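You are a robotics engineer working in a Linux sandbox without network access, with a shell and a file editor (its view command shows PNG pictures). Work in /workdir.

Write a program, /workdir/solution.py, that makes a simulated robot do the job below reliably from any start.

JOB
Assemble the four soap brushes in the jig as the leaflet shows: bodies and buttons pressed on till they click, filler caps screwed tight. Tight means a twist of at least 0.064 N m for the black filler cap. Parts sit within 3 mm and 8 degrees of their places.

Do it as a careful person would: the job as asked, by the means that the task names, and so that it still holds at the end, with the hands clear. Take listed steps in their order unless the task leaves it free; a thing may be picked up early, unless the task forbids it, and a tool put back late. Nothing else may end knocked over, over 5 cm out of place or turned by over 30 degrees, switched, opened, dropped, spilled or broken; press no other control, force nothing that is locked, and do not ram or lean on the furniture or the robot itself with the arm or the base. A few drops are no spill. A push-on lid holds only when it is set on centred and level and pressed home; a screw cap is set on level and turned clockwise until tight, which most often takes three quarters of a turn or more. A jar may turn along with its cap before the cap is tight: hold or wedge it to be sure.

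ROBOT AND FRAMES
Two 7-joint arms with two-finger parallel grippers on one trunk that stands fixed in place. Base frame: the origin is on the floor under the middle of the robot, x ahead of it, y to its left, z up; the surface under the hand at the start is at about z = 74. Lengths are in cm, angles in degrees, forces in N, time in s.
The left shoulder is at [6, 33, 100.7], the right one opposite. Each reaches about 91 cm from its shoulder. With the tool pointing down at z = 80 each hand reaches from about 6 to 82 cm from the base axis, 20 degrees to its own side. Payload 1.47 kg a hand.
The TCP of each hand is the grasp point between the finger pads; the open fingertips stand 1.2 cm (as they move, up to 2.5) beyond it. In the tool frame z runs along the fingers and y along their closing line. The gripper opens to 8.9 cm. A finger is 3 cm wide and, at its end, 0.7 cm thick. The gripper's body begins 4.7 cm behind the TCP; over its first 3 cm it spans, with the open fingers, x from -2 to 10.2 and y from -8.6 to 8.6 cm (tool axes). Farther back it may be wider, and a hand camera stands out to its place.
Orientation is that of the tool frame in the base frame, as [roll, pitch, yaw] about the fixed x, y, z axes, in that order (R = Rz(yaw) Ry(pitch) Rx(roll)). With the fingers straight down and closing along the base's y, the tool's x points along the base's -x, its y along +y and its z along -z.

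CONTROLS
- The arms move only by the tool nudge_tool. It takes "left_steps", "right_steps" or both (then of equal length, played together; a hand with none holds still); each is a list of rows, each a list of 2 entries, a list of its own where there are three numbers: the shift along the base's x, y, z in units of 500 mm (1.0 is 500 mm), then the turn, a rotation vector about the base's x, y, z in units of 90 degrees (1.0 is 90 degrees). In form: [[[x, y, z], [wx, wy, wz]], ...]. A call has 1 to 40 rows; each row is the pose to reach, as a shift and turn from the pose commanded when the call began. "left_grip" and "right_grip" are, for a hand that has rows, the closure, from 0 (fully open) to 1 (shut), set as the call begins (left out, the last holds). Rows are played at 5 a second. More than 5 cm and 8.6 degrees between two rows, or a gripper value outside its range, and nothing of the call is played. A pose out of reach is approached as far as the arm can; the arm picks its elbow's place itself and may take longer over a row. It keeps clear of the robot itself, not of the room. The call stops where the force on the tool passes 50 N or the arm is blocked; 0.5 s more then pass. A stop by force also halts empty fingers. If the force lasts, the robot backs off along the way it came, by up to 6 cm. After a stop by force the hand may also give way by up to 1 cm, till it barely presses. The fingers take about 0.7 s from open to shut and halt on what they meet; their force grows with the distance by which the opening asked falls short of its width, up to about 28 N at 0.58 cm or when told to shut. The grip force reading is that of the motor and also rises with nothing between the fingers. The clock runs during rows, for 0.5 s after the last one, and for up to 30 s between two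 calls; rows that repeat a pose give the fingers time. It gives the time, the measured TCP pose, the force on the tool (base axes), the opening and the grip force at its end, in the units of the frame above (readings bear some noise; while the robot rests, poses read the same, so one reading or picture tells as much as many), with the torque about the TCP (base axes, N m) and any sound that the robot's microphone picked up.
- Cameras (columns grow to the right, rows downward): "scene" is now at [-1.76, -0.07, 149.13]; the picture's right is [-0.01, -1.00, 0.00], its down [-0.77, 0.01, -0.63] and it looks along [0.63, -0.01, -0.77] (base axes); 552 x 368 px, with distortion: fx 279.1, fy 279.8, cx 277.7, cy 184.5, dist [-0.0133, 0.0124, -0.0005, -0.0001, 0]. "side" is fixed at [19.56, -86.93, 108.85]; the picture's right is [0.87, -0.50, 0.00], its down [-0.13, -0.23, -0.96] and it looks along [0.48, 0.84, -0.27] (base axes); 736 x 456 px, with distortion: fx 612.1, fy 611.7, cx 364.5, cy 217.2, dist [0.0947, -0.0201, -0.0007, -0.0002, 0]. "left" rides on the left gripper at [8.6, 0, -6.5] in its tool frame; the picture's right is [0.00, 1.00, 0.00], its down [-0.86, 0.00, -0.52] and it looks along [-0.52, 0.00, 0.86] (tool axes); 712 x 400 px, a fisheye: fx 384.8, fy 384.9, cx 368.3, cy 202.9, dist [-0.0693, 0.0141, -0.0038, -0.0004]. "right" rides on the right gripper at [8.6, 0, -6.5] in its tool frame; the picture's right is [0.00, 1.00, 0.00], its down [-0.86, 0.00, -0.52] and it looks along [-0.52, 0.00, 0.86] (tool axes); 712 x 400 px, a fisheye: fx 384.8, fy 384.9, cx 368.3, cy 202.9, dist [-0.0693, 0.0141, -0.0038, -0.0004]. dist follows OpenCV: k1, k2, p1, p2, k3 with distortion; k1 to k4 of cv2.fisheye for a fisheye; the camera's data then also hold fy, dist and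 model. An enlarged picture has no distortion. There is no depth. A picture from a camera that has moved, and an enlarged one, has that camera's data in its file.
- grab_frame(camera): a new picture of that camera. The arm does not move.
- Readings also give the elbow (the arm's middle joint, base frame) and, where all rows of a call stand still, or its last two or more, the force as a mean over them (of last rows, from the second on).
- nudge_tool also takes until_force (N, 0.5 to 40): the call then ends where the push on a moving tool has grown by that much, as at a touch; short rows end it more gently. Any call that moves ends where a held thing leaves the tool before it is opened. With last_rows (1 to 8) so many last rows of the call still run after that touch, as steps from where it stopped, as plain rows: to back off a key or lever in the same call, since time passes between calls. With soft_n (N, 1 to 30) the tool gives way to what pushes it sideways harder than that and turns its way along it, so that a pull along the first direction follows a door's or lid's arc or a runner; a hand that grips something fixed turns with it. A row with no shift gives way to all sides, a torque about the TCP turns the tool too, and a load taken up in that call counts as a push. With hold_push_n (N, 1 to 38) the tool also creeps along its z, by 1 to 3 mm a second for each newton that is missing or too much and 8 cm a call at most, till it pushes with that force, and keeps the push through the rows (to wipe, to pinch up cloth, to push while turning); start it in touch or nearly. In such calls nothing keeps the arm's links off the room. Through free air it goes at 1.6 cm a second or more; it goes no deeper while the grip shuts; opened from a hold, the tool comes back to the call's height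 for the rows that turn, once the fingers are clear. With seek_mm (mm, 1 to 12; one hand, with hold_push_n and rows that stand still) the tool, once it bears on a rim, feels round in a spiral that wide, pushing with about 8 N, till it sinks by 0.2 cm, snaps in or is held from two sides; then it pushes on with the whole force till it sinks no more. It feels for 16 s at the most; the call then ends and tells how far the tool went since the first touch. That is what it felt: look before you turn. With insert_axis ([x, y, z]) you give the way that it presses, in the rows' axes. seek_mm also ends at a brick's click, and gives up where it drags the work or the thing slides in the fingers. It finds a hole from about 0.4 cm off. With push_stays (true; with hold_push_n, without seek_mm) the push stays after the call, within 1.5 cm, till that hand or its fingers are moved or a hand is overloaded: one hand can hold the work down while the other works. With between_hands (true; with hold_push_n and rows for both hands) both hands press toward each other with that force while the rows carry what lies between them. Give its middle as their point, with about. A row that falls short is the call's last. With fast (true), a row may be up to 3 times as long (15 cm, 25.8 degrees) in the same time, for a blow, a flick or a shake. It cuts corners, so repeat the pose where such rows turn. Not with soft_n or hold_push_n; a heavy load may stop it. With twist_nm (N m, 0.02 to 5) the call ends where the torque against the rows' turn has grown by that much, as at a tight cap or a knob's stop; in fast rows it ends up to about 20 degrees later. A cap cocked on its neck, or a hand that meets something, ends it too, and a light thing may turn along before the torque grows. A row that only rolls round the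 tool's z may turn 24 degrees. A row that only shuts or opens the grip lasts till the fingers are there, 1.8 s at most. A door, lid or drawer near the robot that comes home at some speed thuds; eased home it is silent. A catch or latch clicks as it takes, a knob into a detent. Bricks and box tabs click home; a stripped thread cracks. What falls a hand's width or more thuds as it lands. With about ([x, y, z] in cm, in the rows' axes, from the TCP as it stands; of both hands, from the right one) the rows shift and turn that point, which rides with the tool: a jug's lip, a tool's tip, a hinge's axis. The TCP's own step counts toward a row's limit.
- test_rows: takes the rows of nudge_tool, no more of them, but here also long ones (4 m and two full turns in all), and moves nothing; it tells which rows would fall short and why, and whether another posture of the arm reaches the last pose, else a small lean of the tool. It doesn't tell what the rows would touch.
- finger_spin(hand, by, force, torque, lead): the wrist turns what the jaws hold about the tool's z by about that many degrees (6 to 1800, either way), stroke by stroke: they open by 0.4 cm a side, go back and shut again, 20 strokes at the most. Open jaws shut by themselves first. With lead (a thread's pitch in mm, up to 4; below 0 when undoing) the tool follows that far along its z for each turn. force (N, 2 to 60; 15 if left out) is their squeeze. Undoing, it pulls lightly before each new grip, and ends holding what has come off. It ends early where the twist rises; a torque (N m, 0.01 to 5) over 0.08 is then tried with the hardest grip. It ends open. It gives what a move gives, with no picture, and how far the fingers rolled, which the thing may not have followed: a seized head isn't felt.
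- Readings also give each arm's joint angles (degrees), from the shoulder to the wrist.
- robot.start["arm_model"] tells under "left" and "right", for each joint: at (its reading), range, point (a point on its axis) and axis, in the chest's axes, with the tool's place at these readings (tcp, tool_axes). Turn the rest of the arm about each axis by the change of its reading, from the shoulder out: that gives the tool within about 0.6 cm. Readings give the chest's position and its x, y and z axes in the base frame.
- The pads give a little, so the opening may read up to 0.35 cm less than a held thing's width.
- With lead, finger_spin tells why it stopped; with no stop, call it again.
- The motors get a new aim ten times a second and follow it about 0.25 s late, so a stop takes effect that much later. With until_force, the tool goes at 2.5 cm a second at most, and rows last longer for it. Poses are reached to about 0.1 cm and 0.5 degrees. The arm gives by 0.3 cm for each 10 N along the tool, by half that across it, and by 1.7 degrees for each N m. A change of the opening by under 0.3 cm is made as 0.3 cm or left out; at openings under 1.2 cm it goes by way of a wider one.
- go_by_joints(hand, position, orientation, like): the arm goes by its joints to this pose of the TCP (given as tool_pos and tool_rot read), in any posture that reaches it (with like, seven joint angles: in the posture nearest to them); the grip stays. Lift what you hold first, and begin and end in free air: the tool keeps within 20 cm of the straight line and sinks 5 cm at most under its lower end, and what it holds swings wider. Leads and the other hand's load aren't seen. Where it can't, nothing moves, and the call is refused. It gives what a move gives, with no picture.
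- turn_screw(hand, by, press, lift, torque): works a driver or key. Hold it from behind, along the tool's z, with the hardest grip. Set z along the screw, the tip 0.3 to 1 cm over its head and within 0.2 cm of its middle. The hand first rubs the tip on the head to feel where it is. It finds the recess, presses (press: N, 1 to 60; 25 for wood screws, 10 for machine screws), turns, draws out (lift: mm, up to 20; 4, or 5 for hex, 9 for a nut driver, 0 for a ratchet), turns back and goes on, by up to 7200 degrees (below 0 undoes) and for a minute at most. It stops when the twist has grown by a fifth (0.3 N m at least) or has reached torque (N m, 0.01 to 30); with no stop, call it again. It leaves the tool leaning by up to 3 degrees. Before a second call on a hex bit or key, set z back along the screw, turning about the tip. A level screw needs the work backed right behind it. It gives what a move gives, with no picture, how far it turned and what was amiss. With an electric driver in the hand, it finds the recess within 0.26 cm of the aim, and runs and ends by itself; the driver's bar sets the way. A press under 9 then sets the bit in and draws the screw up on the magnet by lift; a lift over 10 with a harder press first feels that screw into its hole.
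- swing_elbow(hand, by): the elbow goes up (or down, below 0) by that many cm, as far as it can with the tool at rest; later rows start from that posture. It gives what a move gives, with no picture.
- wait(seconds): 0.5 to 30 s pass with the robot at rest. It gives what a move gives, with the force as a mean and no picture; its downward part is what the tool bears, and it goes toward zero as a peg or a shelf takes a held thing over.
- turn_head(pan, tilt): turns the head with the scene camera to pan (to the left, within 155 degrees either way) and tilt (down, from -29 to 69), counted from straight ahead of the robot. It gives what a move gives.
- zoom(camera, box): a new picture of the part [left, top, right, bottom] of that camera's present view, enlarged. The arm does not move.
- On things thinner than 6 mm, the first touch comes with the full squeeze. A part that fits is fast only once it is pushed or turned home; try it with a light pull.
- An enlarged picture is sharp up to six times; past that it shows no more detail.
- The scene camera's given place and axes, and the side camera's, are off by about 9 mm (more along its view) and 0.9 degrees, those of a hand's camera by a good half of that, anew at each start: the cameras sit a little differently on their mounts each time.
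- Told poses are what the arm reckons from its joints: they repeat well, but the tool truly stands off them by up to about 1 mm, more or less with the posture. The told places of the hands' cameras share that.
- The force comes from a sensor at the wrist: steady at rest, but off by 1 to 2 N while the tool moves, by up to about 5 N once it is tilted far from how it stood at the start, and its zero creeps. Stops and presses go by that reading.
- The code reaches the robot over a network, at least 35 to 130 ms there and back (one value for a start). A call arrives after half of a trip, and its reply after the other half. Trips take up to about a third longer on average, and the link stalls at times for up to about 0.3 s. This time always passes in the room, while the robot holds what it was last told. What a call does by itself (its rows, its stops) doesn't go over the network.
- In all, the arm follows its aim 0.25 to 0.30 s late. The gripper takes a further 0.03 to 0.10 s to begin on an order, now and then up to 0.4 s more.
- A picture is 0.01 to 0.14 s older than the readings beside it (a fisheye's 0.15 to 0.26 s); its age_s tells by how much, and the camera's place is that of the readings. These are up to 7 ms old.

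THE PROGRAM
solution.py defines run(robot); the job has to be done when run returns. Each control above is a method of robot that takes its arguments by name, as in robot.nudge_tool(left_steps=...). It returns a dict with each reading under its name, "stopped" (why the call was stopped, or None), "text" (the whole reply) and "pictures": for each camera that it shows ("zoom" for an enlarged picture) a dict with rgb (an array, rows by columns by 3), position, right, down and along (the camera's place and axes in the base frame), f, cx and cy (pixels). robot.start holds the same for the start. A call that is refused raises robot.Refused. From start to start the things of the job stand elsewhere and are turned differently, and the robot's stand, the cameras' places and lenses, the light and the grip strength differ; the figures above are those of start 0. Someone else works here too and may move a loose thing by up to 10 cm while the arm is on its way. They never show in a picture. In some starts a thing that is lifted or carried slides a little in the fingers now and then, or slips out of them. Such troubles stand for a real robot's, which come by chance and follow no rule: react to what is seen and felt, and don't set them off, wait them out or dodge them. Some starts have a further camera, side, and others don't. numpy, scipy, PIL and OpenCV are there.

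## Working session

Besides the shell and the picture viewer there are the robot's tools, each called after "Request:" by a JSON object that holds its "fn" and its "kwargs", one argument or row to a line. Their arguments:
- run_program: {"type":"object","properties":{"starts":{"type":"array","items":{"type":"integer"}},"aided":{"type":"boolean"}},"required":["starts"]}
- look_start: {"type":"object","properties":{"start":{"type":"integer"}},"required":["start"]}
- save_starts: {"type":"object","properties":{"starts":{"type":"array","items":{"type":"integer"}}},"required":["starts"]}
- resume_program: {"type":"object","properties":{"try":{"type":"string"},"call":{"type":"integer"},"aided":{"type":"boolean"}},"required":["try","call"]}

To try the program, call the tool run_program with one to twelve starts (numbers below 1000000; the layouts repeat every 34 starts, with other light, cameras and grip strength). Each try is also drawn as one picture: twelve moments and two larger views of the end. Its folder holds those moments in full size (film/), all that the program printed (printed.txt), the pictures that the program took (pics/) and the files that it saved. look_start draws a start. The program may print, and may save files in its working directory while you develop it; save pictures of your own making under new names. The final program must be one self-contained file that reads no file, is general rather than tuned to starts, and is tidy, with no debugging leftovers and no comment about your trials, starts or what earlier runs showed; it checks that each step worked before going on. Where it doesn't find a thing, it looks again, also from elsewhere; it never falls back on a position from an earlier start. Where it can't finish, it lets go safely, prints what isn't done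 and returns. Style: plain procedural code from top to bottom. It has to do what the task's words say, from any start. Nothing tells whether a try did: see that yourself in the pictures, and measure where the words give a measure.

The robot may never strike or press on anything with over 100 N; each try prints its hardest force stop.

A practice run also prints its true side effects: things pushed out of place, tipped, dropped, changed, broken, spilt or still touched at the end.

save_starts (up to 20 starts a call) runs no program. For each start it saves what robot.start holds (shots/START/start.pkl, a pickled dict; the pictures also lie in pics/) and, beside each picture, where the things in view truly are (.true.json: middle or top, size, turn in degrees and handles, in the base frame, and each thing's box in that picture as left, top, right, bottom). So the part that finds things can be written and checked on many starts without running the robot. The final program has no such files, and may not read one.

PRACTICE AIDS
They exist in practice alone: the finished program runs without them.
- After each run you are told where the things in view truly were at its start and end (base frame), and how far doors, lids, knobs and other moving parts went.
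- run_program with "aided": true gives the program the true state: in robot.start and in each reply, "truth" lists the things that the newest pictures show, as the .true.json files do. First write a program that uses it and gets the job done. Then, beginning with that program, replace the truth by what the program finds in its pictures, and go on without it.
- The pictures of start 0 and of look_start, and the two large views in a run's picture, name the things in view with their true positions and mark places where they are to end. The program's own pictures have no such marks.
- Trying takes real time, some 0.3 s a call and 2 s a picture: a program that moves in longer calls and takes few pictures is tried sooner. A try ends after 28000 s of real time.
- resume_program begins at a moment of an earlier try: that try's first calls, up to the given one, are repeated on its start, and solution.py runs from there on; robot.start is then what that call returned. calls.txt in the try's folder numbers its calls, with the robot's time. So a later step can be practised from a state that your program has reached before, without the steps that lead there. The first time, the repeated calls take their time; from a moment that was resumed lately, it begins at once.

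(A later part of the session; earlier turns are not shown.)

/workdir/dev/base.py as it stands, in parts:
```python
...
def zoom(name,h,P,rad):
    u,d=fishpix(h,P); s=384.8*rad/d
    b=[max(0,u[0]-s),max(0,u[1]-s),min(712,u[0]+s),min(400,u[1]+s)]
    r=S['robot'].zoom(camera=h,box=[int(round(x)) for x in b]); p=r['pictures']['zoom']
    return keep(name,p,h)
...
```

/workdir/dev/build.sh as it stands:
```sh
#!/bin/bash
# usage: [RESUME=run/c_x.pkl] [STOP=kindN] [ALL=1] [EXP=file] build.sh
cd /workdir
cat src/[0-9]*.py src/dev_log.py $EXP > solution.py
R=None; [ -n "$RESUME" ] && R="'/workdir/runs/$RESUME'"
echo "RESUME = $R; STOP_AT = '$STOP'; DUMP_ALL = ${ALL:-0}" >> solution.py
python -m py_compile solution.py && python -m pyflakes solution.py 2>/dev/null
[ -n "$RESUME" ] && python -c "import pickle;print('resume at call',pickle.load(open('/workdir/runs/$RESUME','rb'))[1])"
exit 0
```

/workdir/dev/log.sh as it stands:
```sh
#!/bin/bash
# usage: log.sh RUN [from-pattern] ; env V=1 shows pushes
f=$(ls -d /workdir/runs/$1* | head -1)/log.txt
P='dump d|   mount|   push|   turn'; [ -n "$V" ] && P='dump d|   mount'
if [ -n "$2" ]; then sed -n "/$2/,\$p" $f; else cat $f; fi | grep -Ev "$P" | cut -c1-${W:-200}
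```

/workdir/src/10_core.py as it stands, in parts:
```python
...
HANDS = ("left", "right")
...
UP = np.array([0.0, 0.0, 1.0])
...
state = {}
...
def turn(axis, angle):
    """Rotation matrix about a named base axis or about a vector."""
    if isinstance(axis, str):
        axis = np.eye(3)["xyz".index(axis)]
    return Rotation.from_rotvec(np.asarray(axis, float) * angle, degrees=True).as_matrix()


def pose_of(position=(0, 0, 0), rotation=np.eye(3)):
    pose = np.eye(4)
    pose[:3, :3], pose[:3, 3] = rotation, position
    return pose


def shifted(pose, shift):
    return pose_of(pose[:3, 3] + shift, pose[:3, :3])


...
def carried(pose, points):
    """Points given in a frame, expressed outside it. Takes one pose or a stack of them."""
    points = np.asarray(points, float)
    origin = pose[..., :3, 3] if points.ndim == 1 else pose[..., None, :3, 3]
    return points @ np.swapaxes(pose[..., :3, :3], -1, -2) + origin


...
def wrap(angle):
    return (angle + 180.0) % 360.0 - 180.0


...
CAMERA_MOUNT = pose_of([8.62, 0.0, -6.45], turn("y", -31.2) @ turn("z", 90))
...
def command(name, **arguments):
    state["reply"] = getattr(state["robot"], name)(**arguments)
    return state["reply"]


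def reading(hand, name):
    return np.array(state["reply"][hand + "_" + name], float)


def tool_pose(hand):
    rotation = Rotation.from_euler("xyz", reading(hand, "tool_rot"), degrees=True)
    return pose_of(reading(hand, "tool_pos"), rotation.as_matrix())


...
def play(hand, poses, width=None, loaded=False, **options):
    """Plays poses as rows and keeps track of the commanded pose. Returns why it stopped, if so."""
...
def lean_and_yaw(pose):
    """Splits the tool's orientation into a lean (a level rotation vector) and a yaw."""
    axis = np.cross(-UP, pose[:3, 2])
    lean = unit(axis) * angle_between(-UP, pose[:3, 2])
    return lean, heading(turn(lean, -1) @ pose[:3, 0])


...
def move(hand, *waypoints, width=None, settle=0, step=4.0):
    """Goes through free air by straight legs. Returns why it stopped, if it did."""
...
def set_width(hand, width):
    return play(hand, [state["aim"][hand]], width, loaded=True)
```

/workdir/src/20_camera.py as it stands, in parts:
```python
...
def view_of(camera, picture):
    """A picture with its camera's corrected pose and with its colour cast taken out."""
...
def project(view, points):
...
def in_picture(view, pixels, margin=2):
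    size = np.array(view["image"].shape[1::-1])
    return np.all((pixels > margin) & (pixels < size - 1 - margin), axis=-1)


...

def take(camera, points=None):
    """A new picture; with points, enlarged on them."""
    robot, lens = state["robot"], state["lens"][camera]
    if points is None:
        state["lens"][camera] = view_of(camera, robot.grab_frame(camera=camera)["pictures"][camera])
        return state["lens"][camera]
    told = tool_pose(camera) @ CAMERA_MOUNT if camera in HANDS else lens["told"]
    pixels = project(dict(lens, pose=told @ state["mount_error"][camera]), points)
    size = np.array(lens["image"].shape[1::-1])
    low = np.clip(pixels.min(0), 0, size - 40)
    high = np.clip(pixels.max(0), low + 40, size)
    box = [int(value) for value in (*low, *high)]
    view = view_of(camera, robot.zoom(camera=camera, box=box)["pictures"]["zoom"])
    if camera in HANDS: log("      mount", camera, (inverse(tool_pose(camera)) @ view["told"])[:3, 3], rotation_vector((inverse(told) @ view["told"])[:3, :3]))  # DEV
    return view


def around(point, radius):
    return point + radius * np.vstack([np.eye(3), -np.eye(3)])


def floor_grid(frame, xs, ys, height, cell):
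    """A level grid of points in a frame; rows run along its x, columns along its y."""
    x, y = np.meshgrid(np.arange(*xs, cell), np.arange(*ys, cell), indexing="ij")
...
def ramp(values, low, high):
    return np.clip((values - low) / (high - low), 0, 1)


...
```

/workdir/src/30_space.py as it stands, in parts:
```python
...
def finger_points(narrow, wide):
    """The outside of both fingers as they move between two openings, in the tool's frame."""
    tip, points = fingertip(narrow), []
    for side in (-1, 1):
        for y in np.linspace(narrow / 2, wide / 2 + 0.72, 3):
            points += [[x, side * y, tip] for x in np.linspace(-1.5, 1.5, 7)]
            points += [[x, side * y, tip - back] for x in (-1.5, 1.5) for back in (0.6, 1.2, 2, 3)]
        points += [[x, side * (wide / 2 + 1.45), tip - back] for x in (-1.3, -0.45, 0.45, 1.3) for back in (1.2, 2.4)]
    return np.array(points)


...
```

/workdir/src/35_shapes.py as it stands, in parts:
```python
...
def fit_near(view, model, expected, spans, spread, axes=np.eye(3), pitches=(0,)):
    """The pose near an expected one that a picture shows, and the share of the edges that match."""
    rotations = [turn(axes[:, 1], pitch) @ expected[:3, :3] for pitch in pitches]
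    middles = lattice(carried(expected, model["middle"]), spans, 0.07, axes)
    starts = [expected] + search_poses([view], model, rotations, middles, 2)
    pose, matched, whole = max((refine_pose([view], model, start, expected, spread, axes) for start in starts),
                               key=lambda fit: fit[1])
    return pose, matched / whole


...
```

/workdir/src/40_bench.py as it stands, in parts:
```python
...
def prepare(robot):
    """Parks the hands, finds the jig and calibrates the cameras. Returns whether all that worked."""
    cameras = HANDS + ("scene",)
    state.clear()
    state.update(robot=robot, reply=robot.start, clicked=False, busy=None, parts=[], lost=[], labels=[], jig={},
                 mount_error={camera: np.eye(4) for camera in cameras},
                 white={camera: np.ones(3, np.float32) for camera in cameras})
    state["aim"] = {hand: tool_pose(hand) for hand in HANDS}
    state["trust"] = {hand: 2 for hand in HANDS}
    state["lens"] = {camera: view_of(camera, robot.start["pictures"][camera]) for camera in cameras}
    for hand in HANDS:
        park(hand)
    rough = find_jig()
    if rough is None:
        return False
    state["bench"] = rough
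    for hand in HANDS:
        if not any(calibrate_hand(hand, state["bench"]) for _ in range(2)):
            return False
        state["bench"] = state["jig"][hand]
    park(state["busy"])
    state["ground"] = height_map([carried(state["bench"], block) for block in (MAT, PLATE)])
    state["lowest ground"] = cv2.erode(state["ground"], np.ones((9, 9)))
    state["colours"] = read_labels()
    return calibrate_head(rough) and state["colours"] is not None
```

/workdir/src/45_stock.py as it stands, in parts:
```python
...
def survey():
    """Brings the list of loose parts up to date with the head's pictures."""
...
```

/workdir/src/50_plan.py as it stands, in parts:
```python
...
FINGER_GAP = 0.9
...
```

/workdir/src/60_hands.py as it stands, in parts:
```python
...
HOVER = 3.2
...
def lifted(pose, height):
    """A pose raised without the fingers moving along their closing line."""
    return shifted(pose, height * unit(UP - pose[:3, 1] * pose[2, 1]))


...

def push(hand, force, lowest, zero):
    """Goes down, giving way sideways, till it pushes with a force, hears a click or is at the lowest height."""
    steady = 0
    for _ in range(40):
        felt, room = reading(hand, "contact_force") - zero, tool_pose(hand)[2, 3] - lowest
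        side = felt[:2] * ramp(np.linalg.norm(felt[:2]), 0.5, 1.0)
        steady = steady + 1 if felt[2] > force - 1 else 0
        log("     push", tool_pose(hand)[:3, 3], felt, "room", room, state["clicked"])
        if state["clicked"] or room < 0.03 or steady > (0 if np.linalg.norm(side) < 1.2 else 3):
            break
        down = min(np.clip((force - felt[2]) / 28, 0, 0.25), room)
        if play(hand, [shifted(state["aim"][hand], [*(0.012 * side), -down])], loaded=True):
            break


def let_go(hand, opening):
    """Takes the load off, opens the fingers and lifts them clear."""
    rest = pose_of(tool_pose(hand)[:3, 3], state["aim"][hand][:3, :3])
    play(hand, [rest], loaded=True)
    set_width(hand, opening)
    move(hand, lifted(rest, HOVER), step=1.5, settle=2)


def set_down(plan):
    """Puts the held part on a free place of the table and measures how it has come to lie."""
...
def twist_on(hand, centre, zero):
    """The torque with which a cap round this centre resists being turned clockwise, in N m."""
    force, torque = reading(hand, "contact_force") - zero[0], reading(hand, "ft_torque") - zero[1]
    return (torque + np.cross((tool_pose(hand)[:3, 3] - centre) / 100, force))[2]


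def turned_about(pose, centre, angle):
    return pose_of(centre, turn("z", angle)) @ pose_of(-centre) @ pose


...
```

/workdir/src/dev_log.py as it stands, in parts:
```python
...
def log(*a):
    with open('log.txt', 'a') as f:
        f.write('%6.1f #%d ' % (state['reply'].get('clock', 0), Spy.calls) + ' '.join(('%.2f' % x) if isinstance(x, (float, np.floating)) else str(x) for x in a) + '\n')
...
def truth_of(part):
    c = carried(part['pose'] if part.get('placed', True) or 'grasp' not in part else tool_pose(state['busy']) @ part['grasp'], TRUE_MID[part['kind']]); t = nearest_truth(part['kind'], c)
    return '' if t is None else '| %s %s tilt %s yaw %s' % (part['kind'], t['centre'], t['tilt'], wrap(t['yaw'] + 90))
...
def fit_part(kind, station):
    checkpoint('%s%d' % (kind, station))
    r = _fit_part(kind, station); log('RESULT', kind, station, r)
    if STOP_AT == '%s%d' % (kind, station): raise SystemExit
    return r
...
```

View /workdir/v/f.png

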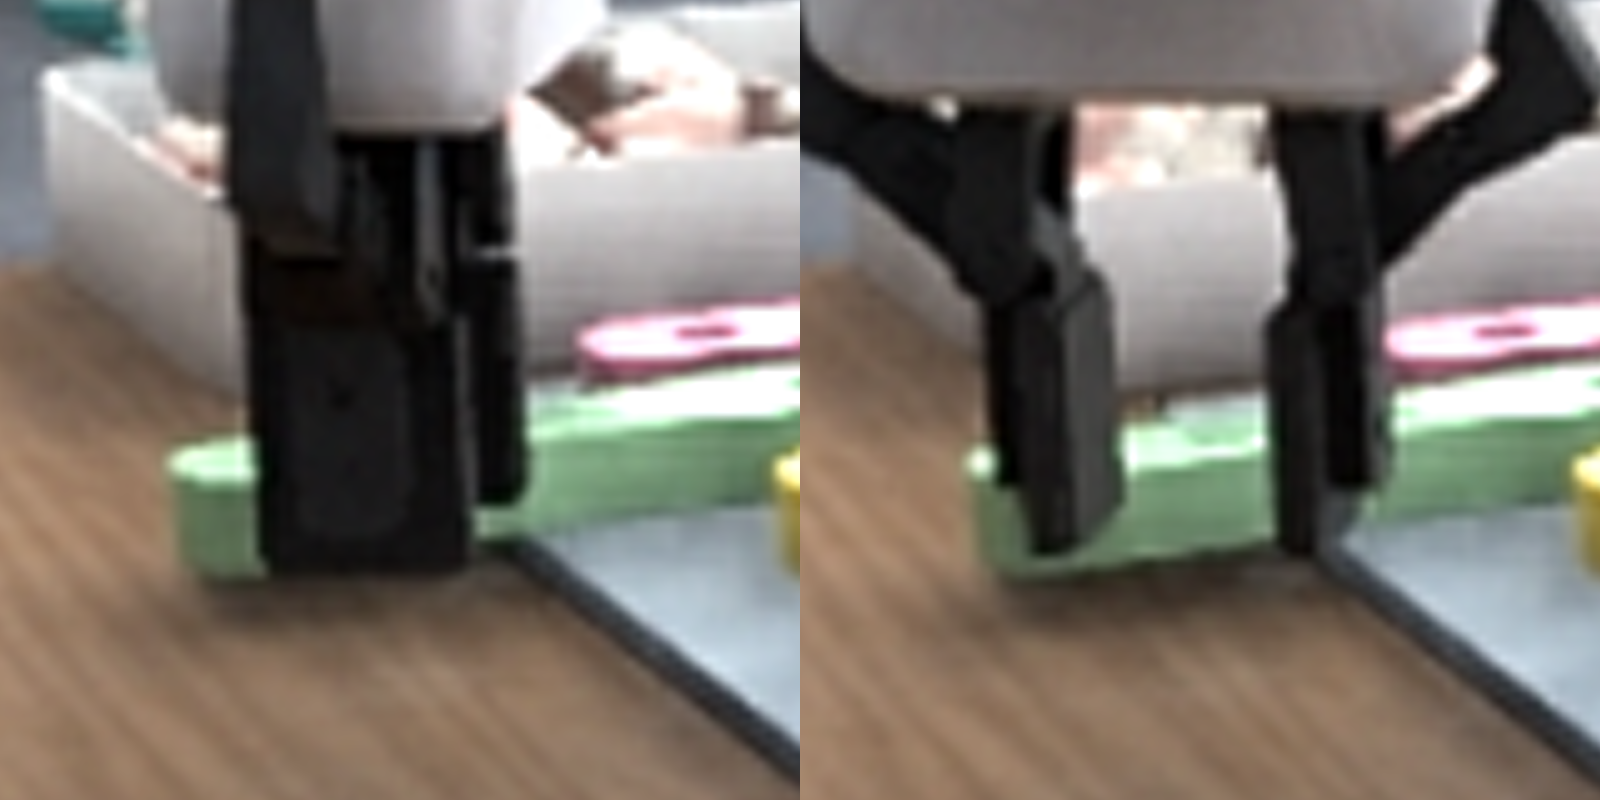

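View /workdir/v/h.png

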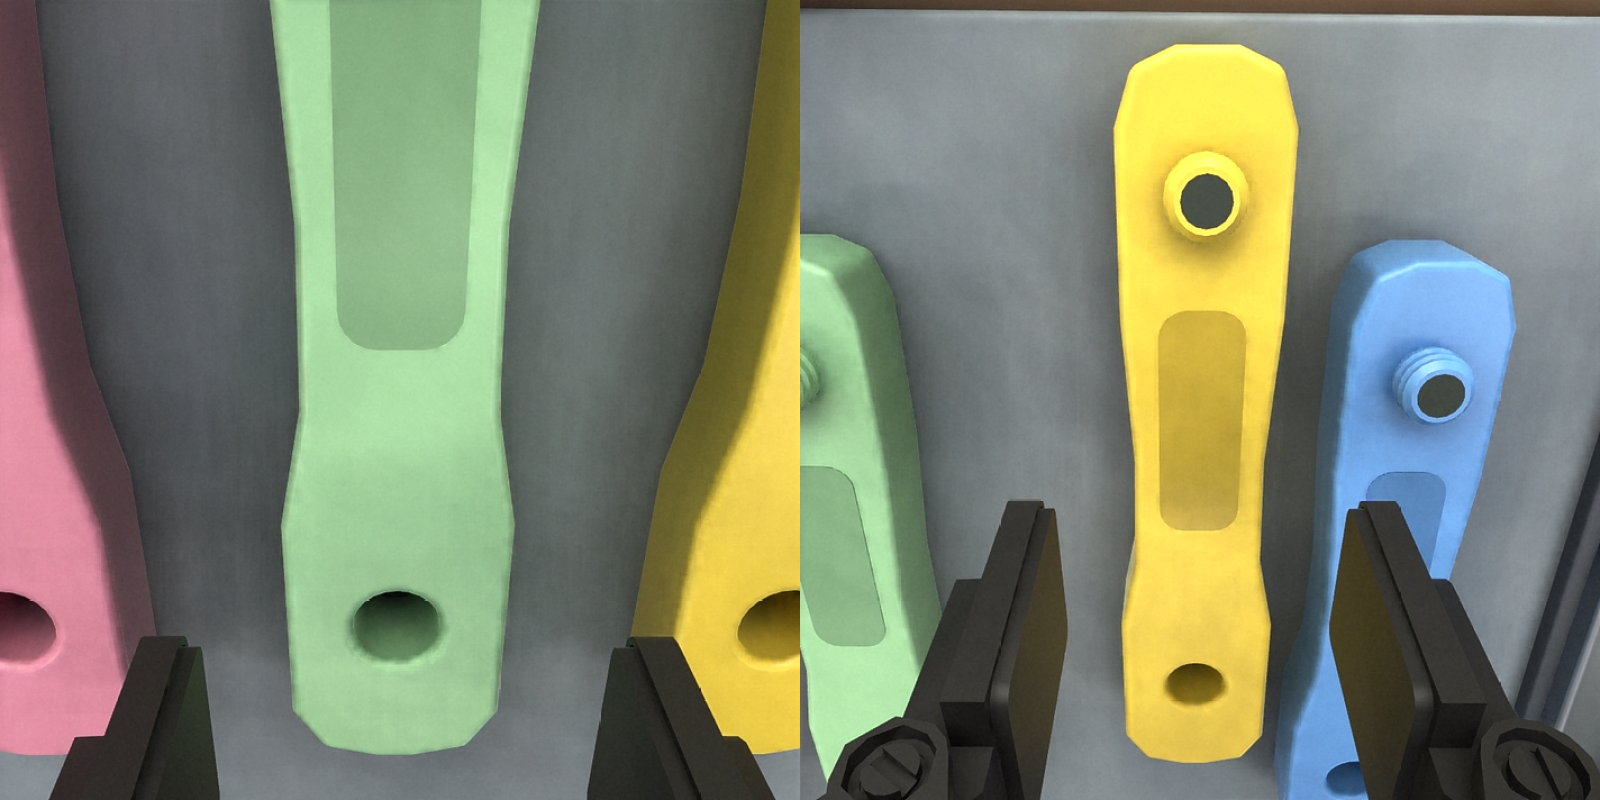

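```bash
cd /workdir; python - <<'E'
def sub(f,a,b,n=1):
    s=open(f).read(); assert s.count(a)>=1,(f,a); open(f,'w').write(s.replace(a,b))
sub('src/30_space.py','for back in (1.2, 2.4)]','for back in (0.95, 2.4)]')
sub('src/35_shapes.py','''    rotations = [turn(axes[:, 1], pitch) @ expected[:3, :3] for pitch in pitches]
''','''    seen = in_picture(view, project(view, carried(expected, model["edges"][:, :3])))
    model = dict(model, edges=model["edges"][seen | ~seen.any()])
    rotations = [turn(axes[:, 1], pitch) @ expected[:3, :3] for pitch in pitches]
''')
s=open('src/20_camera.py').read()
a=s.index('def take('); b=s.index('def around(')
s=s[:a]+'''def take(camera, points=None):
    """A new picture; with points, enlarged on them. A hand's picture is placed by its tool's readings."""
    robot, lens = state["robot"], state["lens"][camera]
    told = tool_pose(camera) @ CAMERA_MOUNT if camera in HANDS else lens["told"]
    if points is None:
        picture = robot.grab_frame(camera=camera)["pictures"][camera]
    else:
        pixels = project(dict(lens, pose=told @ state["mount_error"][camera]), points)
        size = np.array(lens["image"].shape[1::-1])
        low = np.clip(pixels.min(0), 0, size - 40)
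        high = np.clip(pixels.max(0), low + 40, size)
        picture = robot.zoom(camera=camera, box=[int(value) for value in (*low, *high)])["pictures"]["zoom"]
    if camera in HANDS:
        state["offsets"][camera].append(told[:3, 3] - picture["position"])
        picture = dict(picture, position=picture["position"] + np.median(state["offsets"][camera][-7:], axis=0))
        log("      mount", camera, state["offsets"][camera][-1], told[:3, 3])
    view = view_of(camera, picture)
    if points is None:
        state["lens"][camera] = view
    return view


'''+s[b:]
open('src/20_camera.py','w').write(s)
sub('src/40_bench.py','''    state["trust"] = {hand: 2 for hand in HANDS}
''','''    state["trust"] = {hand: 2 for hand in HANDS}
    state["offsets"] = {hand: [] for hand in HANDS}
''')
s=open('src/60_hands.py').read()
a=s.index('def push('); b=s.index('def let_go(')
s=s[:a]+'''def push(hand, force, lowest, zero):
    """Goes down till it pushes with a force, hears a click or is at the lowest height.

    A light push gives way sideways; a firm one keeps its line, although the arm bends under it.
    """
    line, steady = tool_pose(hand)[:2, 3], 0
    for _ in range(40):
        felt, place = reading(hand, "contact_force") - zero, tool_pose(hand)[:3, 3]
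        side = 0.012 * felt[:2] * ramp(np.linalg.norm(felt[:2]), 0.5, 1.0) + 0.7 * (force > 10) * (line - place[:2])
        steady = steady + 1 if felt[2] > force - 1.5 else 0
        log("     push", place, felt, "room", place[2] - lowest, state["clicked"])
        if state["clicked"] or place[2] < lowest + 0.03 or steady > (0 if force > 10 or side @ side < 2e-4 else 3):
            break
        down = min(np.clip((force - felt[2]) / 22, 0, 0.25), place[2] - lowest + 0.05)
        if play(hand, [shifted(state["aim"][hand], [*side, -down])], loaded=True):
            break


def unload(hand):
    """Commands the pose that the arm is bent to, so that it stops pushing."""
    play(hand, [pose_of(tool_pose(hand)[:3, 3], state["aim"][hand][:3, :3])], loaded=True)


'''+s[b:]
s=s.replace('''    rest = pose_of(tool_pose(hand)[:3, 3], state["aim"][hand][:3, :3])
    play(hand, [rest], loaded=True)
    set_width(hand, opening)
    move(hand, lifted(rest, HOVER), step=1.5, settle=2)''','''    unload(hand)
    set_width(hand, opening)
    move(hand, lifted(state["aim"][hand], HOVER), step=1.5, settle=2)''')
open('src/60_hands.py','w').write(s)
E
cat > dev/x1.py <<'E'

def screw_on(plan, seat):
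    hand, part = plan["hand"], plan["part"]
    zero = plan["zero"], reading(hand, "ft_torque")
    def step(angle, n=1, **kw):
        centre = carried(tool_pose(hand), part["grasp"][:3, 3])
        felt = reading(hand, "contact_force") - zero[0]
        shift = np.array([*(0.01 * felt[:2]), np.clip((felt[2] - 3) / 40, -0.2, 0.1) - 0.3 * angle / 360])
        y0 = lean_and_yaw(tool_pose(hand))[1]
        st = play(hand, [shifted(turned_about(state["aim"][hand], centre, -angle * (k + 1) / n), shift * (k + 1) / n) for k in range(n)], loaded=True, **kw)
        did = wrap(y0 - lean_and_yaw(tool_pose(hand))[1])
        log("T", did, centre - seat[:3, 3], reading(hand, "contact_force") - zero[0], "twist %.3f" % twist_on(hand, centre, zero), bool(st), truth_of(part))
        return st, did
    def regrip(stroke):
        unload(hand); centre = carried(tool_pose(hand), part["grasp"][:3, 3])
        set_width(hand, plan["width"] + FINGER_GAP)
        play(hand, [shifted(turned_about(state["aim"][hand], centre, angle), 0.04 * UP) for angle in np.linspace(0, stroke, 12)[1:]])
        set_width(hand, 0)
    for k in range(11):
        st, did = step(90, 18, twist_nm=0.05)
        if st: break
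        regrip(90)
    log("FIRST STOP", k, did, state["reply"]["stopped"])
    command("wait", seconds=1); log("after wait", twist_on(hand, carried(tool_pose(hand), part["grasp"][:3, 3]), zero))
    step(-20, 4); regrip(did - 20)
    for k in range(22): step(1.5)
    for k in range(10): step(4)
    return True
def _run(robot):
    prepare(robot)
    _loc = locate; cnt = {}
    def loc(part, slack=1.7):
        k = part['kind']
        if k in ('plunger', 'button') or k == 'cap' and cnt.get(k) or k in ('pad', 'body') and part['colour'] != 'yellow':
            part['measured'] = True; part['placed'] = k == 'cap'; return True
        r = _loc(part, slack); cnt[k] = r; return r
    globals()['locate'] = loc
    survey()
    for kind in ('pad', 'body', 'cap'): fit_part(kind, 3)
E
EXP=dev/x1.py dev/build.sh; (while true; do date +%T; top -b -n1 | head -12 | tail -9 | cut -c1-90; sleep 30; done > /tmp/top.txt 2>&1 &) 
```

```text
(no output)
```

Request:
{"fn": "run_program", "kwargs": {
  "starts": [6,9,10,11],
  "aided": true
}}

```text
start 6: the program ran to its end; ended at 326 s after 209 calls; force stops 0; side effects: none; picture: runs/014_start6/film.png
truly, at the start (base frame, cm): green bristle pad middle [71.1, -34.9, 76.2], turned -31.0 degrees; pump plunger middle [62.0, -29.4, 76.1], turned -39.0 degrees; blue bristle pad middle [77.5, -16.6, 75.3], turned 71.0 degrees; pump plunger middle [44.6, -14.7, 75.2], turned -176.0 degrees; pink bristle pad middle [73.6, -43.5, 75.9], turned 142.0 degrees; pump plunger middle [62.2, -22.9, 76.1], turned 9.0 degrees; yellow bristle pad middle [67.6, -28.1, 76.2], turned -2.0 degrees; pump plunger middle [65.5, -40.3, 76.1], turned -19.0 degrees; green brush body middle [61.4, 30.7, 76.3], turned -90.0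 degrees; orange button middle [57.8, -20.0, 75.5], turned -90.0 degrees; black filler cap middle [47.5, -18.9, 74.7], turned -1.0 degrees; blue brush body middle [61.4, 18.7, 76.3], turned -90.0 degrees; orange button middle [40.8, -18.0, 74.6], turned -3.0 degrees; black filler cap middle [49.9, -26.4, 75.6], turned 169.0 degrees; pink brush body middle [61.4, 36.7, 76.3], turned -90.0 degrees; orange button middle [54.4, -25.8, 75.5], turned 53.0 degrees
truly, at the end (base frame, cm): green bristle pad middle [71.1, -34.9, 76.2], turned -31.0 degrees; pump plunger middle [62.0, -29.4, 76.1], turned -39.0 degrees; blue bristle pad middle [77.5, -16.6, 75.3], turned 71.0 degrees; pump plunger middle [44.6, -14.7, 75.2], turned -176.0 degrees; pink bristle pad middle [73.6, -43.5, 75.9], turned 141.0 degrees; pump plunger middle [62.2, -22.9, 76.1], turned 9.0 degrees; yellow bristle pad middle [56.2, -10.3, 77.4], turned -91.0 degrees; pump plunger middle [65.5, -40.3, 76.1], turned -19.0 degrees; green brush body middle [61.4, 30.7, 76.3], turned -90.0 degrees; orange button middle [57.8, -20.0, 75.5], turned -90.0 degrees; black filler cap middle [67.4, -10.5, 81.0], turned 59.0 degrees; blue brush body middle [61.4, 18.7, 76.3], turned -90.0 degrees; orange button middle [40.8, -18.0, 74.6], turned -3.0 degrees; black filler cap middle [49.9, -26.4, 75.6], turned 169.0 degrees; pink brush body middle [61.4, 36.7, 76.3], turned -90.0 degrees; orange button middle [54.4, -25.8, 75.5], turned 53.0 degrees

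start 9: the program ran to its end; ended at 299 s after 205 calls; force stops 0; side effects: none; picture: runs/014_start9/film.png
truly, at the start (base frame, cm): green bristle pad middle [68.5, -31.6, 76.2], turned -90.0 degrees; pump plunger middle [61.7, -33.6, 76.1], turned 101.0 degrees; blue bristle pad middle [76.1, 4.6, 75.3], turned 55.0 degrees; pump plunger middle [48.9, -34.8, 75.2], turned -9.0 degrees; pink bristle pad middle [67.3, -36.3, 76.2], turned 85.0 degrees; pump plunger middle [62.3, -17.3, 76.1], turned -152.0 degrees; yellow bristle pad middle [68.5, -25.8, 76.2], turned -90.0 degrees; pump plunger middle [45.2, -39.1, 75.2], turned -81.0 degrees; green brush body middle [65.5, 30.8, 76.3], turned -92.0 degrees; orange button middle [57.8, -20.0, 75.5], turned -90.0 degrees; black filler cap middle [56.2, -24.9, 75.6], turned -145.0 degrees; blue brush body middle [61.3, 18.7, 76.3], turned -90.0 degrees; orange button middle [51.2, -25.8, 75.5], turned -35.0 degrees; black filler cap middle [40.5, -21.4, 74.7], turned 80.0 degrees; pink brush body middle [61.3, 36.7, 76.3], turned -90.0 degrees; orange button middle [56.9, -30.2, 75.5], turned -66.0 degrees
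truly, at the end (base frame, cm): green bristle pad middle [68.5, -31.6, 76.2], turned -90.0 degrees; pump plunger middle [61.7, -33.6, 76.1], turned 101.0 degrees; blue bristle pad middle [76.1, 4.6, 75.3], turned 55.0 degrees; pump plunger middle [48.9, -34.8, 75.2], turned -9.0 degrees; pink bristle pad middle [67.3, -36.3, 76.2], turned 85.0 degrees; pump plunger middle [62.3, -17.3, 76.1], turned -152.0 degrees; yellow bristle pad middle [56.1, -10.2, 77.4], turned -90.0 degrees; pump plunger middle [45.2, -39.1, 75.2], turned -81.0 degrees; green brush body middle [65.5, 30.9, 76.3], turned -92.0 degrees; orange button middle [57.8, -20.0, 75.5], turned -90.0 degrees; black filler cap middle [56.2, -24.9, 75.6], turned -145.0 degrees; blue brush body middle [61.4, 18.7, 76.3], turned -90.0 degrees; orange button middle [51.2, -25.8, 75.5], turned -35.0 degrees; black filler cap middle [67.3, -10.3, 81.0], turned 117.0 degrees; pink brush body middle [61.3, 36.7, 76.3], turned -90.0 degrees; orange button middle [56.9, -30.2, 75.5], turned -66.0 degrees

start 10: the program ran to its end; ended at 304 s after 202 calls; force stops 0; side effects: none; picture: runs/014_start10/film.png
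truly, at the start (base frame, cm): green bristle pad middle [75.3, -24.7, 75.7], turned -12.0 degrees; pump plunger middle [63.1, -24.7, 76.1], turned 98.0 degrees; blue bristle pad middle [77.8, 2.2, 75.3], turned 98.0 degrees; pump plunger middle [59.4, -14.1, 76.1], turned 55.0 degrees; pink bristle pad middle [71.2, -31.7, 76.2], turned 44.0 degrees; pump plunger middle [42.0, -6.0, 75.2], turned 17.0 degrees; yellow bristle pad middle [68.3, -20.4, 76.2], turned -6.0 degrees; pump plunger middle [58.3, -33.7, 75.2], turned 56.0 degrees; green brush body middle [61.3, 40.7, 76.3], turned -90.0 degrees; orange button middle [37.8, -20.7, 74.6], turned 154.0 degrees; black filler cap middle [43.7, -14.8, 74.7], turned -27.0 degrees; blue brush body middle [61.3, 28.7, 76.3], turned -90.0 degrees; orange button middle [47.8, -7.6, 74.6], turned -85.0 degrees; black filler cap middle [55.9, -11.3, 75.6], turned -162.0 degrees; pink brush body middle [61.3, 46.7, 76.3], turned -90.0 degrees; orange button middle [55.2, -19.6, 75.5], turned -6.0 degrees
truly, at the end (base frame, cm): green bristle pad middle [75.3, -24.7, 75.7], turned -11.0 degrees; pump plunger middle [63.1, -24.7, 76.1], turned 98.0 degrees; blue bristle pad middle [77.8, 2.2, 75.3], turned 98.0 degrees; pump plunger middle [59.4, -14.1, 76.1], turned 55.0 degrees; pink bristle pad middle [71.2, -31.7, 76.2], turned 44.0 degrees; pump plunger middle [42.0, -6.0, 75.2], turned 17.0 degrees; yellow bristle pad middle [56.0, -0.2, 77.4], turned -90.0 degrees; pump plunger middle [58.3, -33.7, 75.2], turned 56.0 degrees; green brush body middle [61.3, 40.7, 76.3], turned -90.0 degrees; orange button middle [37.8, -20.7, 74.6], turned 154.0 degrees; black filler cap middle [43.7, -14.8, 74.7], turned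 -27.0 degrees; blue brush body middle [61.3, 28.7, 76.3], turned -90.0 degrees; orange button middle [47.8, -7.6, 74.6], turned -85.0 degrees; black filler cap middle [67.2, -0.4, 81.0], turned -106.0 degrees; pink brush body middle [61.3, 46.7, 76.3], turned -90.0 degrees; orange button middle [55.2, -19.6, 75.5], turned -6.0 degrees

start 11: the program ran to its end; ended at 410 s after 246 calls; force stops 0; side effects: none; picture: runs/014_start11/film.png
truly, at the start (base frame, cm): green bristle pad middle [75.2, -26.8, 76.2], turned 3.0 degrees; pump plunger middle [62.8, -28.7, 76.1], turned 69.0 degrees; blue bristle pad middle [80.6, -6.0, 75.8], turned -99.0 degrees; pump plunger middle [58.4, -30.1, 76.1], turned -85.0 degrees; pink bristle pad middle [79.6, -34.0, 75.9], turned -99.0 degrees; pump plunger middle [65.0, -22.4, 76.1], turned -2.0 degrees; yellow bristle pad middle [76.3, -20.3, 76.2], turned 9.0 degrees; pump plunger middle [42.5, -34.2, 75.2], turned -161.0 degrees; green brush body middle [66.3, 35.7, 76.3], turned -90.0 degrees; orange button middle [41.3, -17.1, 74.6], turned -6.0 degrees; black filler cap middle [55.4, -16.0, 75.6], turned 153.0 degrees; blue brush body middle [66.3, 23.7, 76.3], turned -90.0 degrees; orange button middle [62.7, -13.7, 75.5], turned 18.0 degrees; black filler cap middle [59.8, -20.9, 75.6], turned 125.0 degrees; pink brush body middle [66.3, 41.7, 76.3], turned -90.0 degrees; orange button middle [58.8, -26.6, 75.5], turned 105.0 degrees
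truly, at the end (base frame, cm): green bristle pad middle [75.2, -26.8, 76.2], turned 3.0 degrees; pump plunger middle [62.8, -28.7, 76.1], turned 69.0 degrees; blue bristle pad middle [80.6, -6.1, 75.8], turned -99.0 degrees; pump plunger middle [58.4, -30.1, 76.1], turned -85.0 degrees; pink bristle pad middle [79.7, -34.0, 75.9], turned -98.0 degrees; pump plunger middle [65.0, -22.4, 76.1], turned -2.0 degrees; yellow bristle pad middle [60.9, -5.3, 77.4], turned 89.0 degrees; pump plunger middle [42.5, -34.2, 75.2], turned -161.0 degrees; green brush body middle [66.3, 35.7, 76.3], turned -90.0 degrees; orange button middle [41.3, -17.1, 74.6], turned -6.0 degrees; black filler cap middle [55.4, -16.0, 75.6], turned 153.0 degrees; blue brush body middle [66.3, 23.7, 76.3], turned -90.0 degrees; orange button middle [62.7, -13.7, 75.5], turned 18.0 degrees; black filler cap middle [59.8, -20.9, 75.6], turned 125.0 degrees; pink brush body middle [66.3, 41.7, 76.3], turned -90.0 degrees; orange button middle [58.8, -26.6, 75.5], turned 105.0 degrees
```

```bash
cd /workdir; pkill -f "top -b" ; pkill -f "sleep 30"; for s in 6 9 10 11; do echo == $s; W=150 dev/log.sh 014_start$s "CHECKPOINT cap3" | grep -E "peck|FIRST|after wait|HEARD|END|PLAN|Error" | cut -c1-130; grep " T " runs/014_start$s/log.txt | sed -E 's/.* T ([-0-9.]+) .*twist ([-0-9.]+) (True|False).* yaw ([-0-9.]+)/\1:\2@\4/' | tr '\n' ' '; echo; done; tail -45 /tmp/top.txt | head -20; ps aux | grep -c "sleep 30"
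```

```text
== 6
 175.2 #113 PLAN cap 3 right cost 3.19 True [ 47.55 -18.97  74.78] tool 5.00 point [0.  0.  0.7] in tool [0.6  0.   2.11]
 204.2 #131 peck (0, 0) height 0.63 gave way [0.01 0.04]
 283.9 #167 FIRST STOP 7 70.90 stopped in row 15 (right hand): the torque grew by the amount asked; the commanded pose is now the 
 285.5 #168 after wait 0.00
 325.4 #209 END real 713 pics 32
89.70:0.009@60.0 90.31:-0.001@-31.0 90.00:-0.001@-120.0 90.09:0.014@150.0 90.19:-0.017@60.0 90.09:0.001@-30.0 89.81:-0.006@-120.0 70.90:-0.008@170.0 -20.20:-0.029@-170.0 1.21:0.013@-171.0 1.51:0.015@-173.0 1.50:0.017@-174.0 1.70:0.016@-176.0 1.50:0.017@-178.0 1.49:0.016@-179.0 1.50:0.010@-180.0 1.21:0.025@178.0 1.49:0.013@177.0 1.41:0.029@175.0 1.68:0.030@174.0 1.61:0.042@172.0 1.50:0.053@171.0 1.61:0.062@169.0 1.40:0.071@168.0 1.50:0.070@166.0 1.40:0.072@165.0 1.40:0.081@163.0 1.49:0.082@162.0 1.41:0.090@160.0 1.60:0.102@159.0 1.50:0.112@157.0 3.98:0.122@153.0 4.11:0.119@149.0 3.70:0.263@148.0 3.89:0.274@148.0 3.99:0.282@148.0 4.20:0.225@148.0 4.00:0.193@148.0 4.01:0.172@148.0 3.89:0.215@148.0 4.09:0.187@148.0 
== 9
 163.2 #112 PLAN cap 3 right cost 3.82 True [ 40.49 -21.41  74.66] tool 0.00 point [0.  0.  0.7] in tool [0.   0.   2.11]
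 187.4 #127 peck (0, 0) height 0.61 gave way [ 0.03 -0.02]
 262.0 #163 FIRST STOP 7 75.60 stopped in row 16 (right hand): the torque grew by the amount asked; the commanded pose is now the 
 263.6 #164 after wait -0.07
 299.3 #205 END real 636 pics 32
89.70:0.000@117.0 90.20:0.001@27.0 90.20:-0.010@-62.0 89.80:-0.020@-152.0 89.70:0.010@119.0 90.00:-0.000@29.0 90.20:0.000@-61.0 75.60:-0.050@-137.0 -20.00:-0.030@-117.0 1.20:-0.010@-117.0 1.80:0.000@-119.0 1.50:0.000@-121.0 1.20:0.010@-122.0 1.50:-0.010@-123.0 1.70:0.000@-125.0 1.30:0.010@-126.0 1.70:0.010@-128.0 1.50:0.010@-129.0 1.10:0.030@-131.0 1.70:0.040@-132.0 1.40:0.040@-134.0 1.70:0.060@-135.0 1.40:0.050@-137.0 1.40:0.060@-138.0 1.60:0.070@-140.0 1.30:0.080@-141.0 1.50:0.090@-143.0 1.50:0.100@-144.0 1.70:0.100@-146.0 1.50:0.110@-147.0 1.40:0.110@-149.0 4.30:0.100@-153.0 3.60:0.181@-154.0 3.90:0.180@-154.0 4.00:0.190@-154.0 4.10:0.210@-154.0 3.60:0.300@-154.0 4.40:0.272@-155.0 3.90:0.279@-155.0 3.90:0.260@-155.0 4.30:0.221@-154.0 
== 10
 168.5 #110 PLAN cap 3 left cost 2.70 True [ 55.88 -11.29  75.59] tool 5.00 point [0.  0.  0.7] in tool [0.   0.   2.11]
 187.1 #124 peck (0, 0) height 0.57 gave way [ 0.02 -0.03]
 264.3 #160 FIRST STOP 7 70.80 stopped in row 15 (left hand): the torque grew by the amount asked; the commanded pose is now the m
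 265.9 #161 after wait -0.02
 303.5 #202 END real 655 pics 32
89.90:0.020@-105.0 89.79:0.010@165.0 90.00:0.010@75.0 90.10:0.030@-15.0 89.70:0.010@-105.0 89.89:0.020@165.0 89.99:0.030@76.0 70.80:-0.031@5.0 -19.90:0.020@25.0 1.30:0.020@24.0 1.50:0.020@23.0 1.80:0.020@21.0 1.30:0.009@20.0 1.30:0.030@18.0 1.50:0.020@17.0 1.80:0.019@15.0 1.40:-0.000@14.0 1.30:0.022@12.0 1.70:0.031@11.0 1.50:0.041@9.0 1.20:0.040@8.0 1.80:0.051@6.0 1.40:0.050@5.0 1.50:0.061@3.0 1.40:0.071@2.0 1.50:0.081@0.0 1.40:0.081@-1.0 1.60:0.092@-3.0 1.30:0.101@-4.0 1.50:0.101@-5.0 1.50:0.109@-7.0 4.30:0.110@-11.0 3.80:0.131@-15.0 3.80:0.201@-16.0 4.30:0.240@-16.0 3.60:0.311@-17.0 4.10:0.294@-17.0 3.90:0.310@-17.0 3.90:0.283@-17.0 4.30:0.251@-17.0 4.10:0.201@-17.0 
== 11
 260.8 #154 PLAN cap 3 right cost 4.42 True [ 44.24 -12.58  74.61] tool 10.00 point [0.  0.  0.7] in tool [-0.6   0.    2.23]
 285.4 #168 peck (0, 0) height 0.60 gave way [0.08 0.04]
 369.2 #204 FIRST STOP 7 67.12 stopped in row 15 (right hand): the torque grew by the amount asked; the commanded pose is now the 
 370.9 #205 after wait -0.07
 409.5 #246 END real 848 pics 53
90.41:0.006@-117.0 90.09:-0.010@-117.0 90.21:-0.002@-117.0 89.89:-0.012@-117.0 90.00:-0.010@-117.0 90.00:-0.003@-117.0 90.09:-0.012@-117.0 67.12:-0.061@-117.0 -20.09:-0.021@-117.0 1.50:0.000@-117.0 1.50:-0.001@-117.0 1.51:-0.001@-117.0 1.30:-0.011@-117.0 1.50:0.001@-117.0 1.50:-0.000@-117.0 1.30:-0.010@-117.0 1.50:-0.011@-117.0 1.50:-0.010@-117.0 1.78:0.001@-117.0 1.41:0.010@-117.0 1.49:0.001@-117.0 1.50:0.010@-117.0 1.70:0.031@-117.0 1.12:0.040@-117.0 1.40:0.039@-117.0 1.60:0.050@-117.0 1.40:0.040@-117.0 1.60:0.060@-117.0 1.49:0.060@-117.0 1.80:0.070@-117.0 1.29:0.070@-117.0 3.90:0.089@-117.0 4.00:0.100@-117.0 3.71:0.239@-117.0 4.12:0.197@-117.0 4.10:0.168@-145.0 3.90:0.176@-145.0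 4.48:0.177@-145.0 3.41:0.206@-145.0 3.97:0.297@-145.0 4.02:0.286@-145.0 
    3 root      20   0       0      0      0 S   0.0   0.0   0:00.00 pool_work+
    4 root       0 -20       0      0      0 I   0.0   0.0   0:00.00 kworker/R+
    5 root       0 -20       0      0      0 I   0.0   0.0   0:00.00 kworker/R+
04:04:08
MiB Mem :   3984.7 total,   3686.6 free,    332.4 used,    179.4 buff/cache     
MiB Swap:      0.0 total,      0.0 free,      0.0 used.   3652.3 avail Mem 

  PID USER      PR  NI    VIRT    RES    SHR S  %CPU  %MEM     TIME+ COMMAND
    1 root      10 -10   65168  13428  10140 S   0.0   0.3   0:52.93 process_a+
    2 root      20   0       0      0      0 S   0.0   0.0   0:00.00 kthreadd
    3 root      20   0       0      0      0 S   0.0   0.0   0:00.00 pool_work+
    4 root       0 -20       0      0      0 I   0.0   0.0   0:00.00 kworker/R+
    5 root       0 -20       0      0      0 I   0.0   0.0   0:00.00 kworker/R+
04:04:38
MiB Mem :   3984.7 total,   3773.1 free,    283.4 used,    104.5 buff/cache     
MiB Swap:      0.0 total,      0.0 free,      0.0 used.   3701.3 avail Mem 

  PID USER      PR  NI    VIRT    RES    SHR S  %CPU  %MEM     TIME+ COMMAND
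  442 root      20   0   33020  27412   5648 S   5.0   0.7   1:17.73 python3.13
    1 root      10 -10   65168  13428  10140 S   0.0   0.3   0:52.98 process_a+
1
```

```bash
cd /workdir; W=190 dev/log.sh 014_start11 "survey" | grep -v " T " | head -70; grep mount runs/014_start11/log.txt | cut -c1-90 | awk 'NR%2==0'
```

```text
  62.0 #35 survey [('pad', 7), ('body', 2), ('plunger', 15), ('button', 5), ('cap', 12)]
  69.7 #39 locate cap black left [63.57 39.23 75.51] 1.70 -> [64.33 38.88 77.38] tilt 55.1 dir -99 yaw -3.6 share 0.39 | err [ 8.84 54.31  2.18] true tilt 0 yaw -117.0
  76.2 #41 locate cap black left [63.57 39.23 75.51] 1.70 -> [64.31 38.77 77.25] tilt 54.2 dir -100 yaw -1.9 share 0.31 | err [ 8.81 54.21  2.06] true tilt 0 yaw -117.0
  88.7 #46 locate cap black right [ 43.72 -12.36  74.61] 1.70 -> [ 44.23 -12.57  73.99] tilt 1.1 dir -73 yaw -5.2 share 0.84 | err [-11.16   3.42  -0.91] true tilt 0 yaw -117.0
 100.4 #51 locate pad yellow left [57.77 29.12 76.66] 1.70 -> [61.3  29.7  77.58] tilt 58.1 dir 169 yaw 127.5 share 0.28 | err [-20.39  35.92   2.46] true tilt 12 yaw -9.0
 110.3 #53 locate pad yellow left [57.77 29.12 76.66] 1.70 -> [59.27 30.04 78.82] tilt 172.6 dir -82 yaw -179.1 share 0.27 | err [-21.3   35.87   1.73] true tilt 12 yaw -9.0
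 127.3 #58 locate pad yellow right [ 74.95 -20.32  76.66] 1.70 -> [ 76.35 -20.21  74.76] tilt 0.6 dir -175 yaw 99.3 share 0.94 | err [ 0.04  0.09 -0.14] true tilt 0 yaw 99.0
 127.3 #58 CHECKPOINT pad3 call 58 real 150 pics 27
 127.3 #58 PLAN pad 3 right cost 2.48 True [ 76.34 -20.21  76.66] tool 5.00 point [0.   0.   1.85] in tool [0.   0.   2.04]
 132.5 #60 hover pad right [ 76.41 -20.23  74.81] tilt 0.0 dir 7 yaw 99.2 moved [ 0.08 -0.02 -0.  ] share 0.89 | err [ 0.12  0.07 -0.09] true tilt 0 yaw 99.0
 135.8 #62 down None [0.03 0.01 0.05] [ 0.1 -0.1 -0.3]
 137.5 #63 shut 4.61 27.9 [ 0.2 -0.4 -0.4]
 142.3 #66 in hand [61.09 -9.26 79.02] tilt 1.6 dir 94 yaw 0.4 moved [-0.02 -0.02  0.01] share 0.77 | err [-0.01  0.17 -0.08] true tilt 0 yaw -180.0
 144.0 #67   above | pad [61.1, -5.4, 78.7] tilt 1 yaw -180.0 | body [66.3, 23.7, 76.3] tilt 0 yaw 0.0
 150.9 #75 peck (0, 0) height 0.06 gave way [0.05 0.03]
 154.8 #79 seated? [61.16 -5.23 76.01] tilt 0.5 dir 124 yaw 0.6 off [ 0.04 -0.01 -0.  ] share 0.92 | err [ 0.05  0.18 -0.09] true tilt 0 yaw -180.0
 154.8 #79 RESULT pad 3 True
 154.8 #79 CHECKPOINT body3 call 79 real 196 pics 30
 159.1 #82 survey [('pad', 6), ('body', 2), ('plunger', 13), ('button', 5), ('cap', 10)]
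 211.1 #113 locate body yellow left [67.57 29.58 75.81] 1.70 -> [61.03 29.66 74.92] tilt 0.4 dir -103 yaw 0.2 share 0.86 | err [0.08 5.97 0.03] true tilt 0 yaw 0.0
 211.1 #113 PLAN body 3 left cost 0.62 True [66.33 29.67 75.81] tool 0.00 point [0.  0.  1.2] in tool [0.   0.   1.89]
 218.8 #115 hover body left [60.91 29.72 74.83] tilt 0.1 dir -7 yaw 0.2 moved [-0.12  0.07  0.02] share 0.85 | err [-0.04 -5.96 -0.08] true tilt 0 yaw 0.0
 222.1 #117 down None [-0.    0.   -0.06] [ 0.2 -0.2  0.2]
 223.1 #118 shut 3.38 27.6 [-0.2  0.4  0. ]
 227.9 #121 in hand [59.02  0.11 82.57] tilt 0.2 dir 3 yaw 0.4 moved [ 0.02 -0.02  0.06] share 0.81 | err [ -1.92 -23.55   7.66] true tilt 0 yaw 0.0
 227.9 #121 support [61.13 -5.36 76.1 ] tilt 0.0 dir -85 yaw 0.4 moved [ 0.07  0.01 -0.  ] share 0.84 | err [ 0.03  0.04 -0.  ] true tilt 0 yaw -180.0
 230.6 #122   above | body [66.3, 23.7, 76.3] tilt 0 yaw 0.0 | pad [61.1, -5.4, 77.4] tilt 0 yaw -180.0
 237.4 #130 peck (0, 0) height 0.04 gave way [ 0.01 -0.05]
 246.4 #140 seated? [61.16 -5.43 78.28] tilt 2.0 dir -16 yaw 0.4 off [ 0.02 -0.03 -0.01] share 0.91 | err [  0.25 -29.11   3.2 ] true tilt 0 yaw 0.0
 258.5 #153       HEARD heard: snap
 259.3 #153 pressed left height -0.14 True | body [66.3, 23.7, 76.3] tilt 0 yaw 0.0
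 259.3 #154       STOP nudge_tool stopped in row 5 (left hand): the held thing left the tool; the commanded pose is now the measured one
 260.8 #154 RESULT body 3 True
 260.8 #154 CHECKPOINT cap3 call 154 real 391 pics 50
 260.8 #154 PLAN cap 3 right cost 4.42 True [ 44.24 -12.58  74.61] tool 10.00 point [0.  0.  0.7] in tool [-0.6   0.    2.23]
 271.2 #157 hover cap right [ 44.24 -12.62  73.92] tilt 0.0 dir 128 yaw -5.2 moved [ 0.01 -0.04  0.  ] share 0.84 | err [-11.16   3.38  -0.98] true tilt 0 yaw -117.0
 274.4 #159 down None [-0.05  0.01 -0.05] [-0.1 -0.3 -0.4]
 275.4 #160 shut 2.12 27.8 [ 0.4 -0.2 -0.7]
 280.0 #163 in hand [71.25 -9.15 83.25] tilt 0.7 dir -107 yaw 75.5 moved [-0.02 -0.02  0.02] share 0.80 | err [11.45 11.75  8.35] true tilt 0 yaw -145.0
 280.0 #163 support [60.9  -5.33 78.21] tilt 0.0 dir -94 yaw 0.3 moved [-0.18 -0.08 -0.  ] share 0.90 | err [ -0.05 -29.     3.31] true tilt 0 yaw 0.0
 281.8 #164   above | cap [55.4, -16.0, 75.6] tilt 0 yaw -117.0 | body [66.3, 23.7, 76.3] tilt 0 yaw 0.0
 285.4 #168 peck (0, 0) height 0.60 gave way [0.08 0.04]
 364.1 #204       STOP nudge_tool stopped in row 15 (right hand): the torque grew by the amount asked; the commanded pose is now the measured one
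 369.2 #204 FIRST STOP 7 67.12 stopped in row 15 (right hand): the torque grew by the amount asked; the commanded pose is now the measured one
 370.9 #205 after wait -0.07
 409.5 #246 seated? [72.19 -5.38 80.26] tilt 0.3 dir 84 yaw 75.2 off [-0.16 -0.04  0.05] share 0.84 | err [12.39 15.52  5.36] true tilt 0 yaw -145.0
 409.5 #246 RESULT cap 3 True
 409.5 #246 END real 848 pics 53
  22.6 #10       mount left [-0.02 -0.1   0.08] [58.51  8.35 98.08]
  28.0 #14       mount left [-0.02 -0.09  0.1 ] [60.44  7.38 92.81]
  33.6 #18       mount left [-0.01 -0.06  0.07] [56.27 -3.13 98.76]
  46.3 #23       mount right [-0.    0.01 -0.02] [58.25 -0.42 97.99]
  51.8 #27       mount right [-0.01  0.04 -0.01] [60.3   0.71 92.76]
  57.5 #31       mount right [-0.01 -0.01  0.01] [56.11 11.17 98.64]
  69.7 #39       mount left [-0.01 -0.12  0.1 ] [64.98 47.9  90.02]
  85.3 #44       mount right [-0.02  0.02 -0.02] [51.37 -8.17 89.18]
  97.0 #49       mount left [ 0.   -0.1   0.09] [64.83 28.6  93.3 ]
 110.3 #53       mount left [ 0.02 -0.11  0.11] [59.57 19.93 92.06]
 127.3 #58       mount right [ 0.   -0.04  0.01] [ 69.   -21.49  93.61]
 142.3 #66       mount right [-0.03 -0.   -0.06] [60.99 -1.33 90.08]
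 164.1 #84       mount right [0.02 0.04 0.01] [ 82.63 -21.57 104.66]
 169.6 #88       mount right [-0.02  0.05  0.01] [ 50.88 -18.18 102.28]
 176.6 #92       mount right [ 0.01  0.02 -0.01] [ 65.62 -43.55 104.22]
 183.2 #96       mount right [ 0.01  0.03 -0.02] [ 61.15  -9.59 104.85]
 188.3 #100       mount right [-0.02 -0.   -0.  ] [ 50.75  -1.78 102.46]
 198.5 #105       mount left [ 0.   -0.12  0.08] [ 64.56   7.61 104.19]
 205.6 #109       mount left [ 0.04 -0.08  0.08] [ 82.57  30.3  104.63]
 211.1 #113       mount left [ 0.   -0.09  0.07] [71.79 42.45 98.06]
 227.9 #121       mount left [ 0.02 -0.09  0.07] [67.67  0.18 91.93]
 271.2 #157       mount right [ 0.02 -0.    0.  ] [51.21 -9.36 87.97]
 364.1 #204       STOP nudge_tool stopped in row 15 (right hand): the torque grew by the a
 409.5 #246       mount right [-0.01  0.02  0.  ] [80.04 -4.97 94.31]
```

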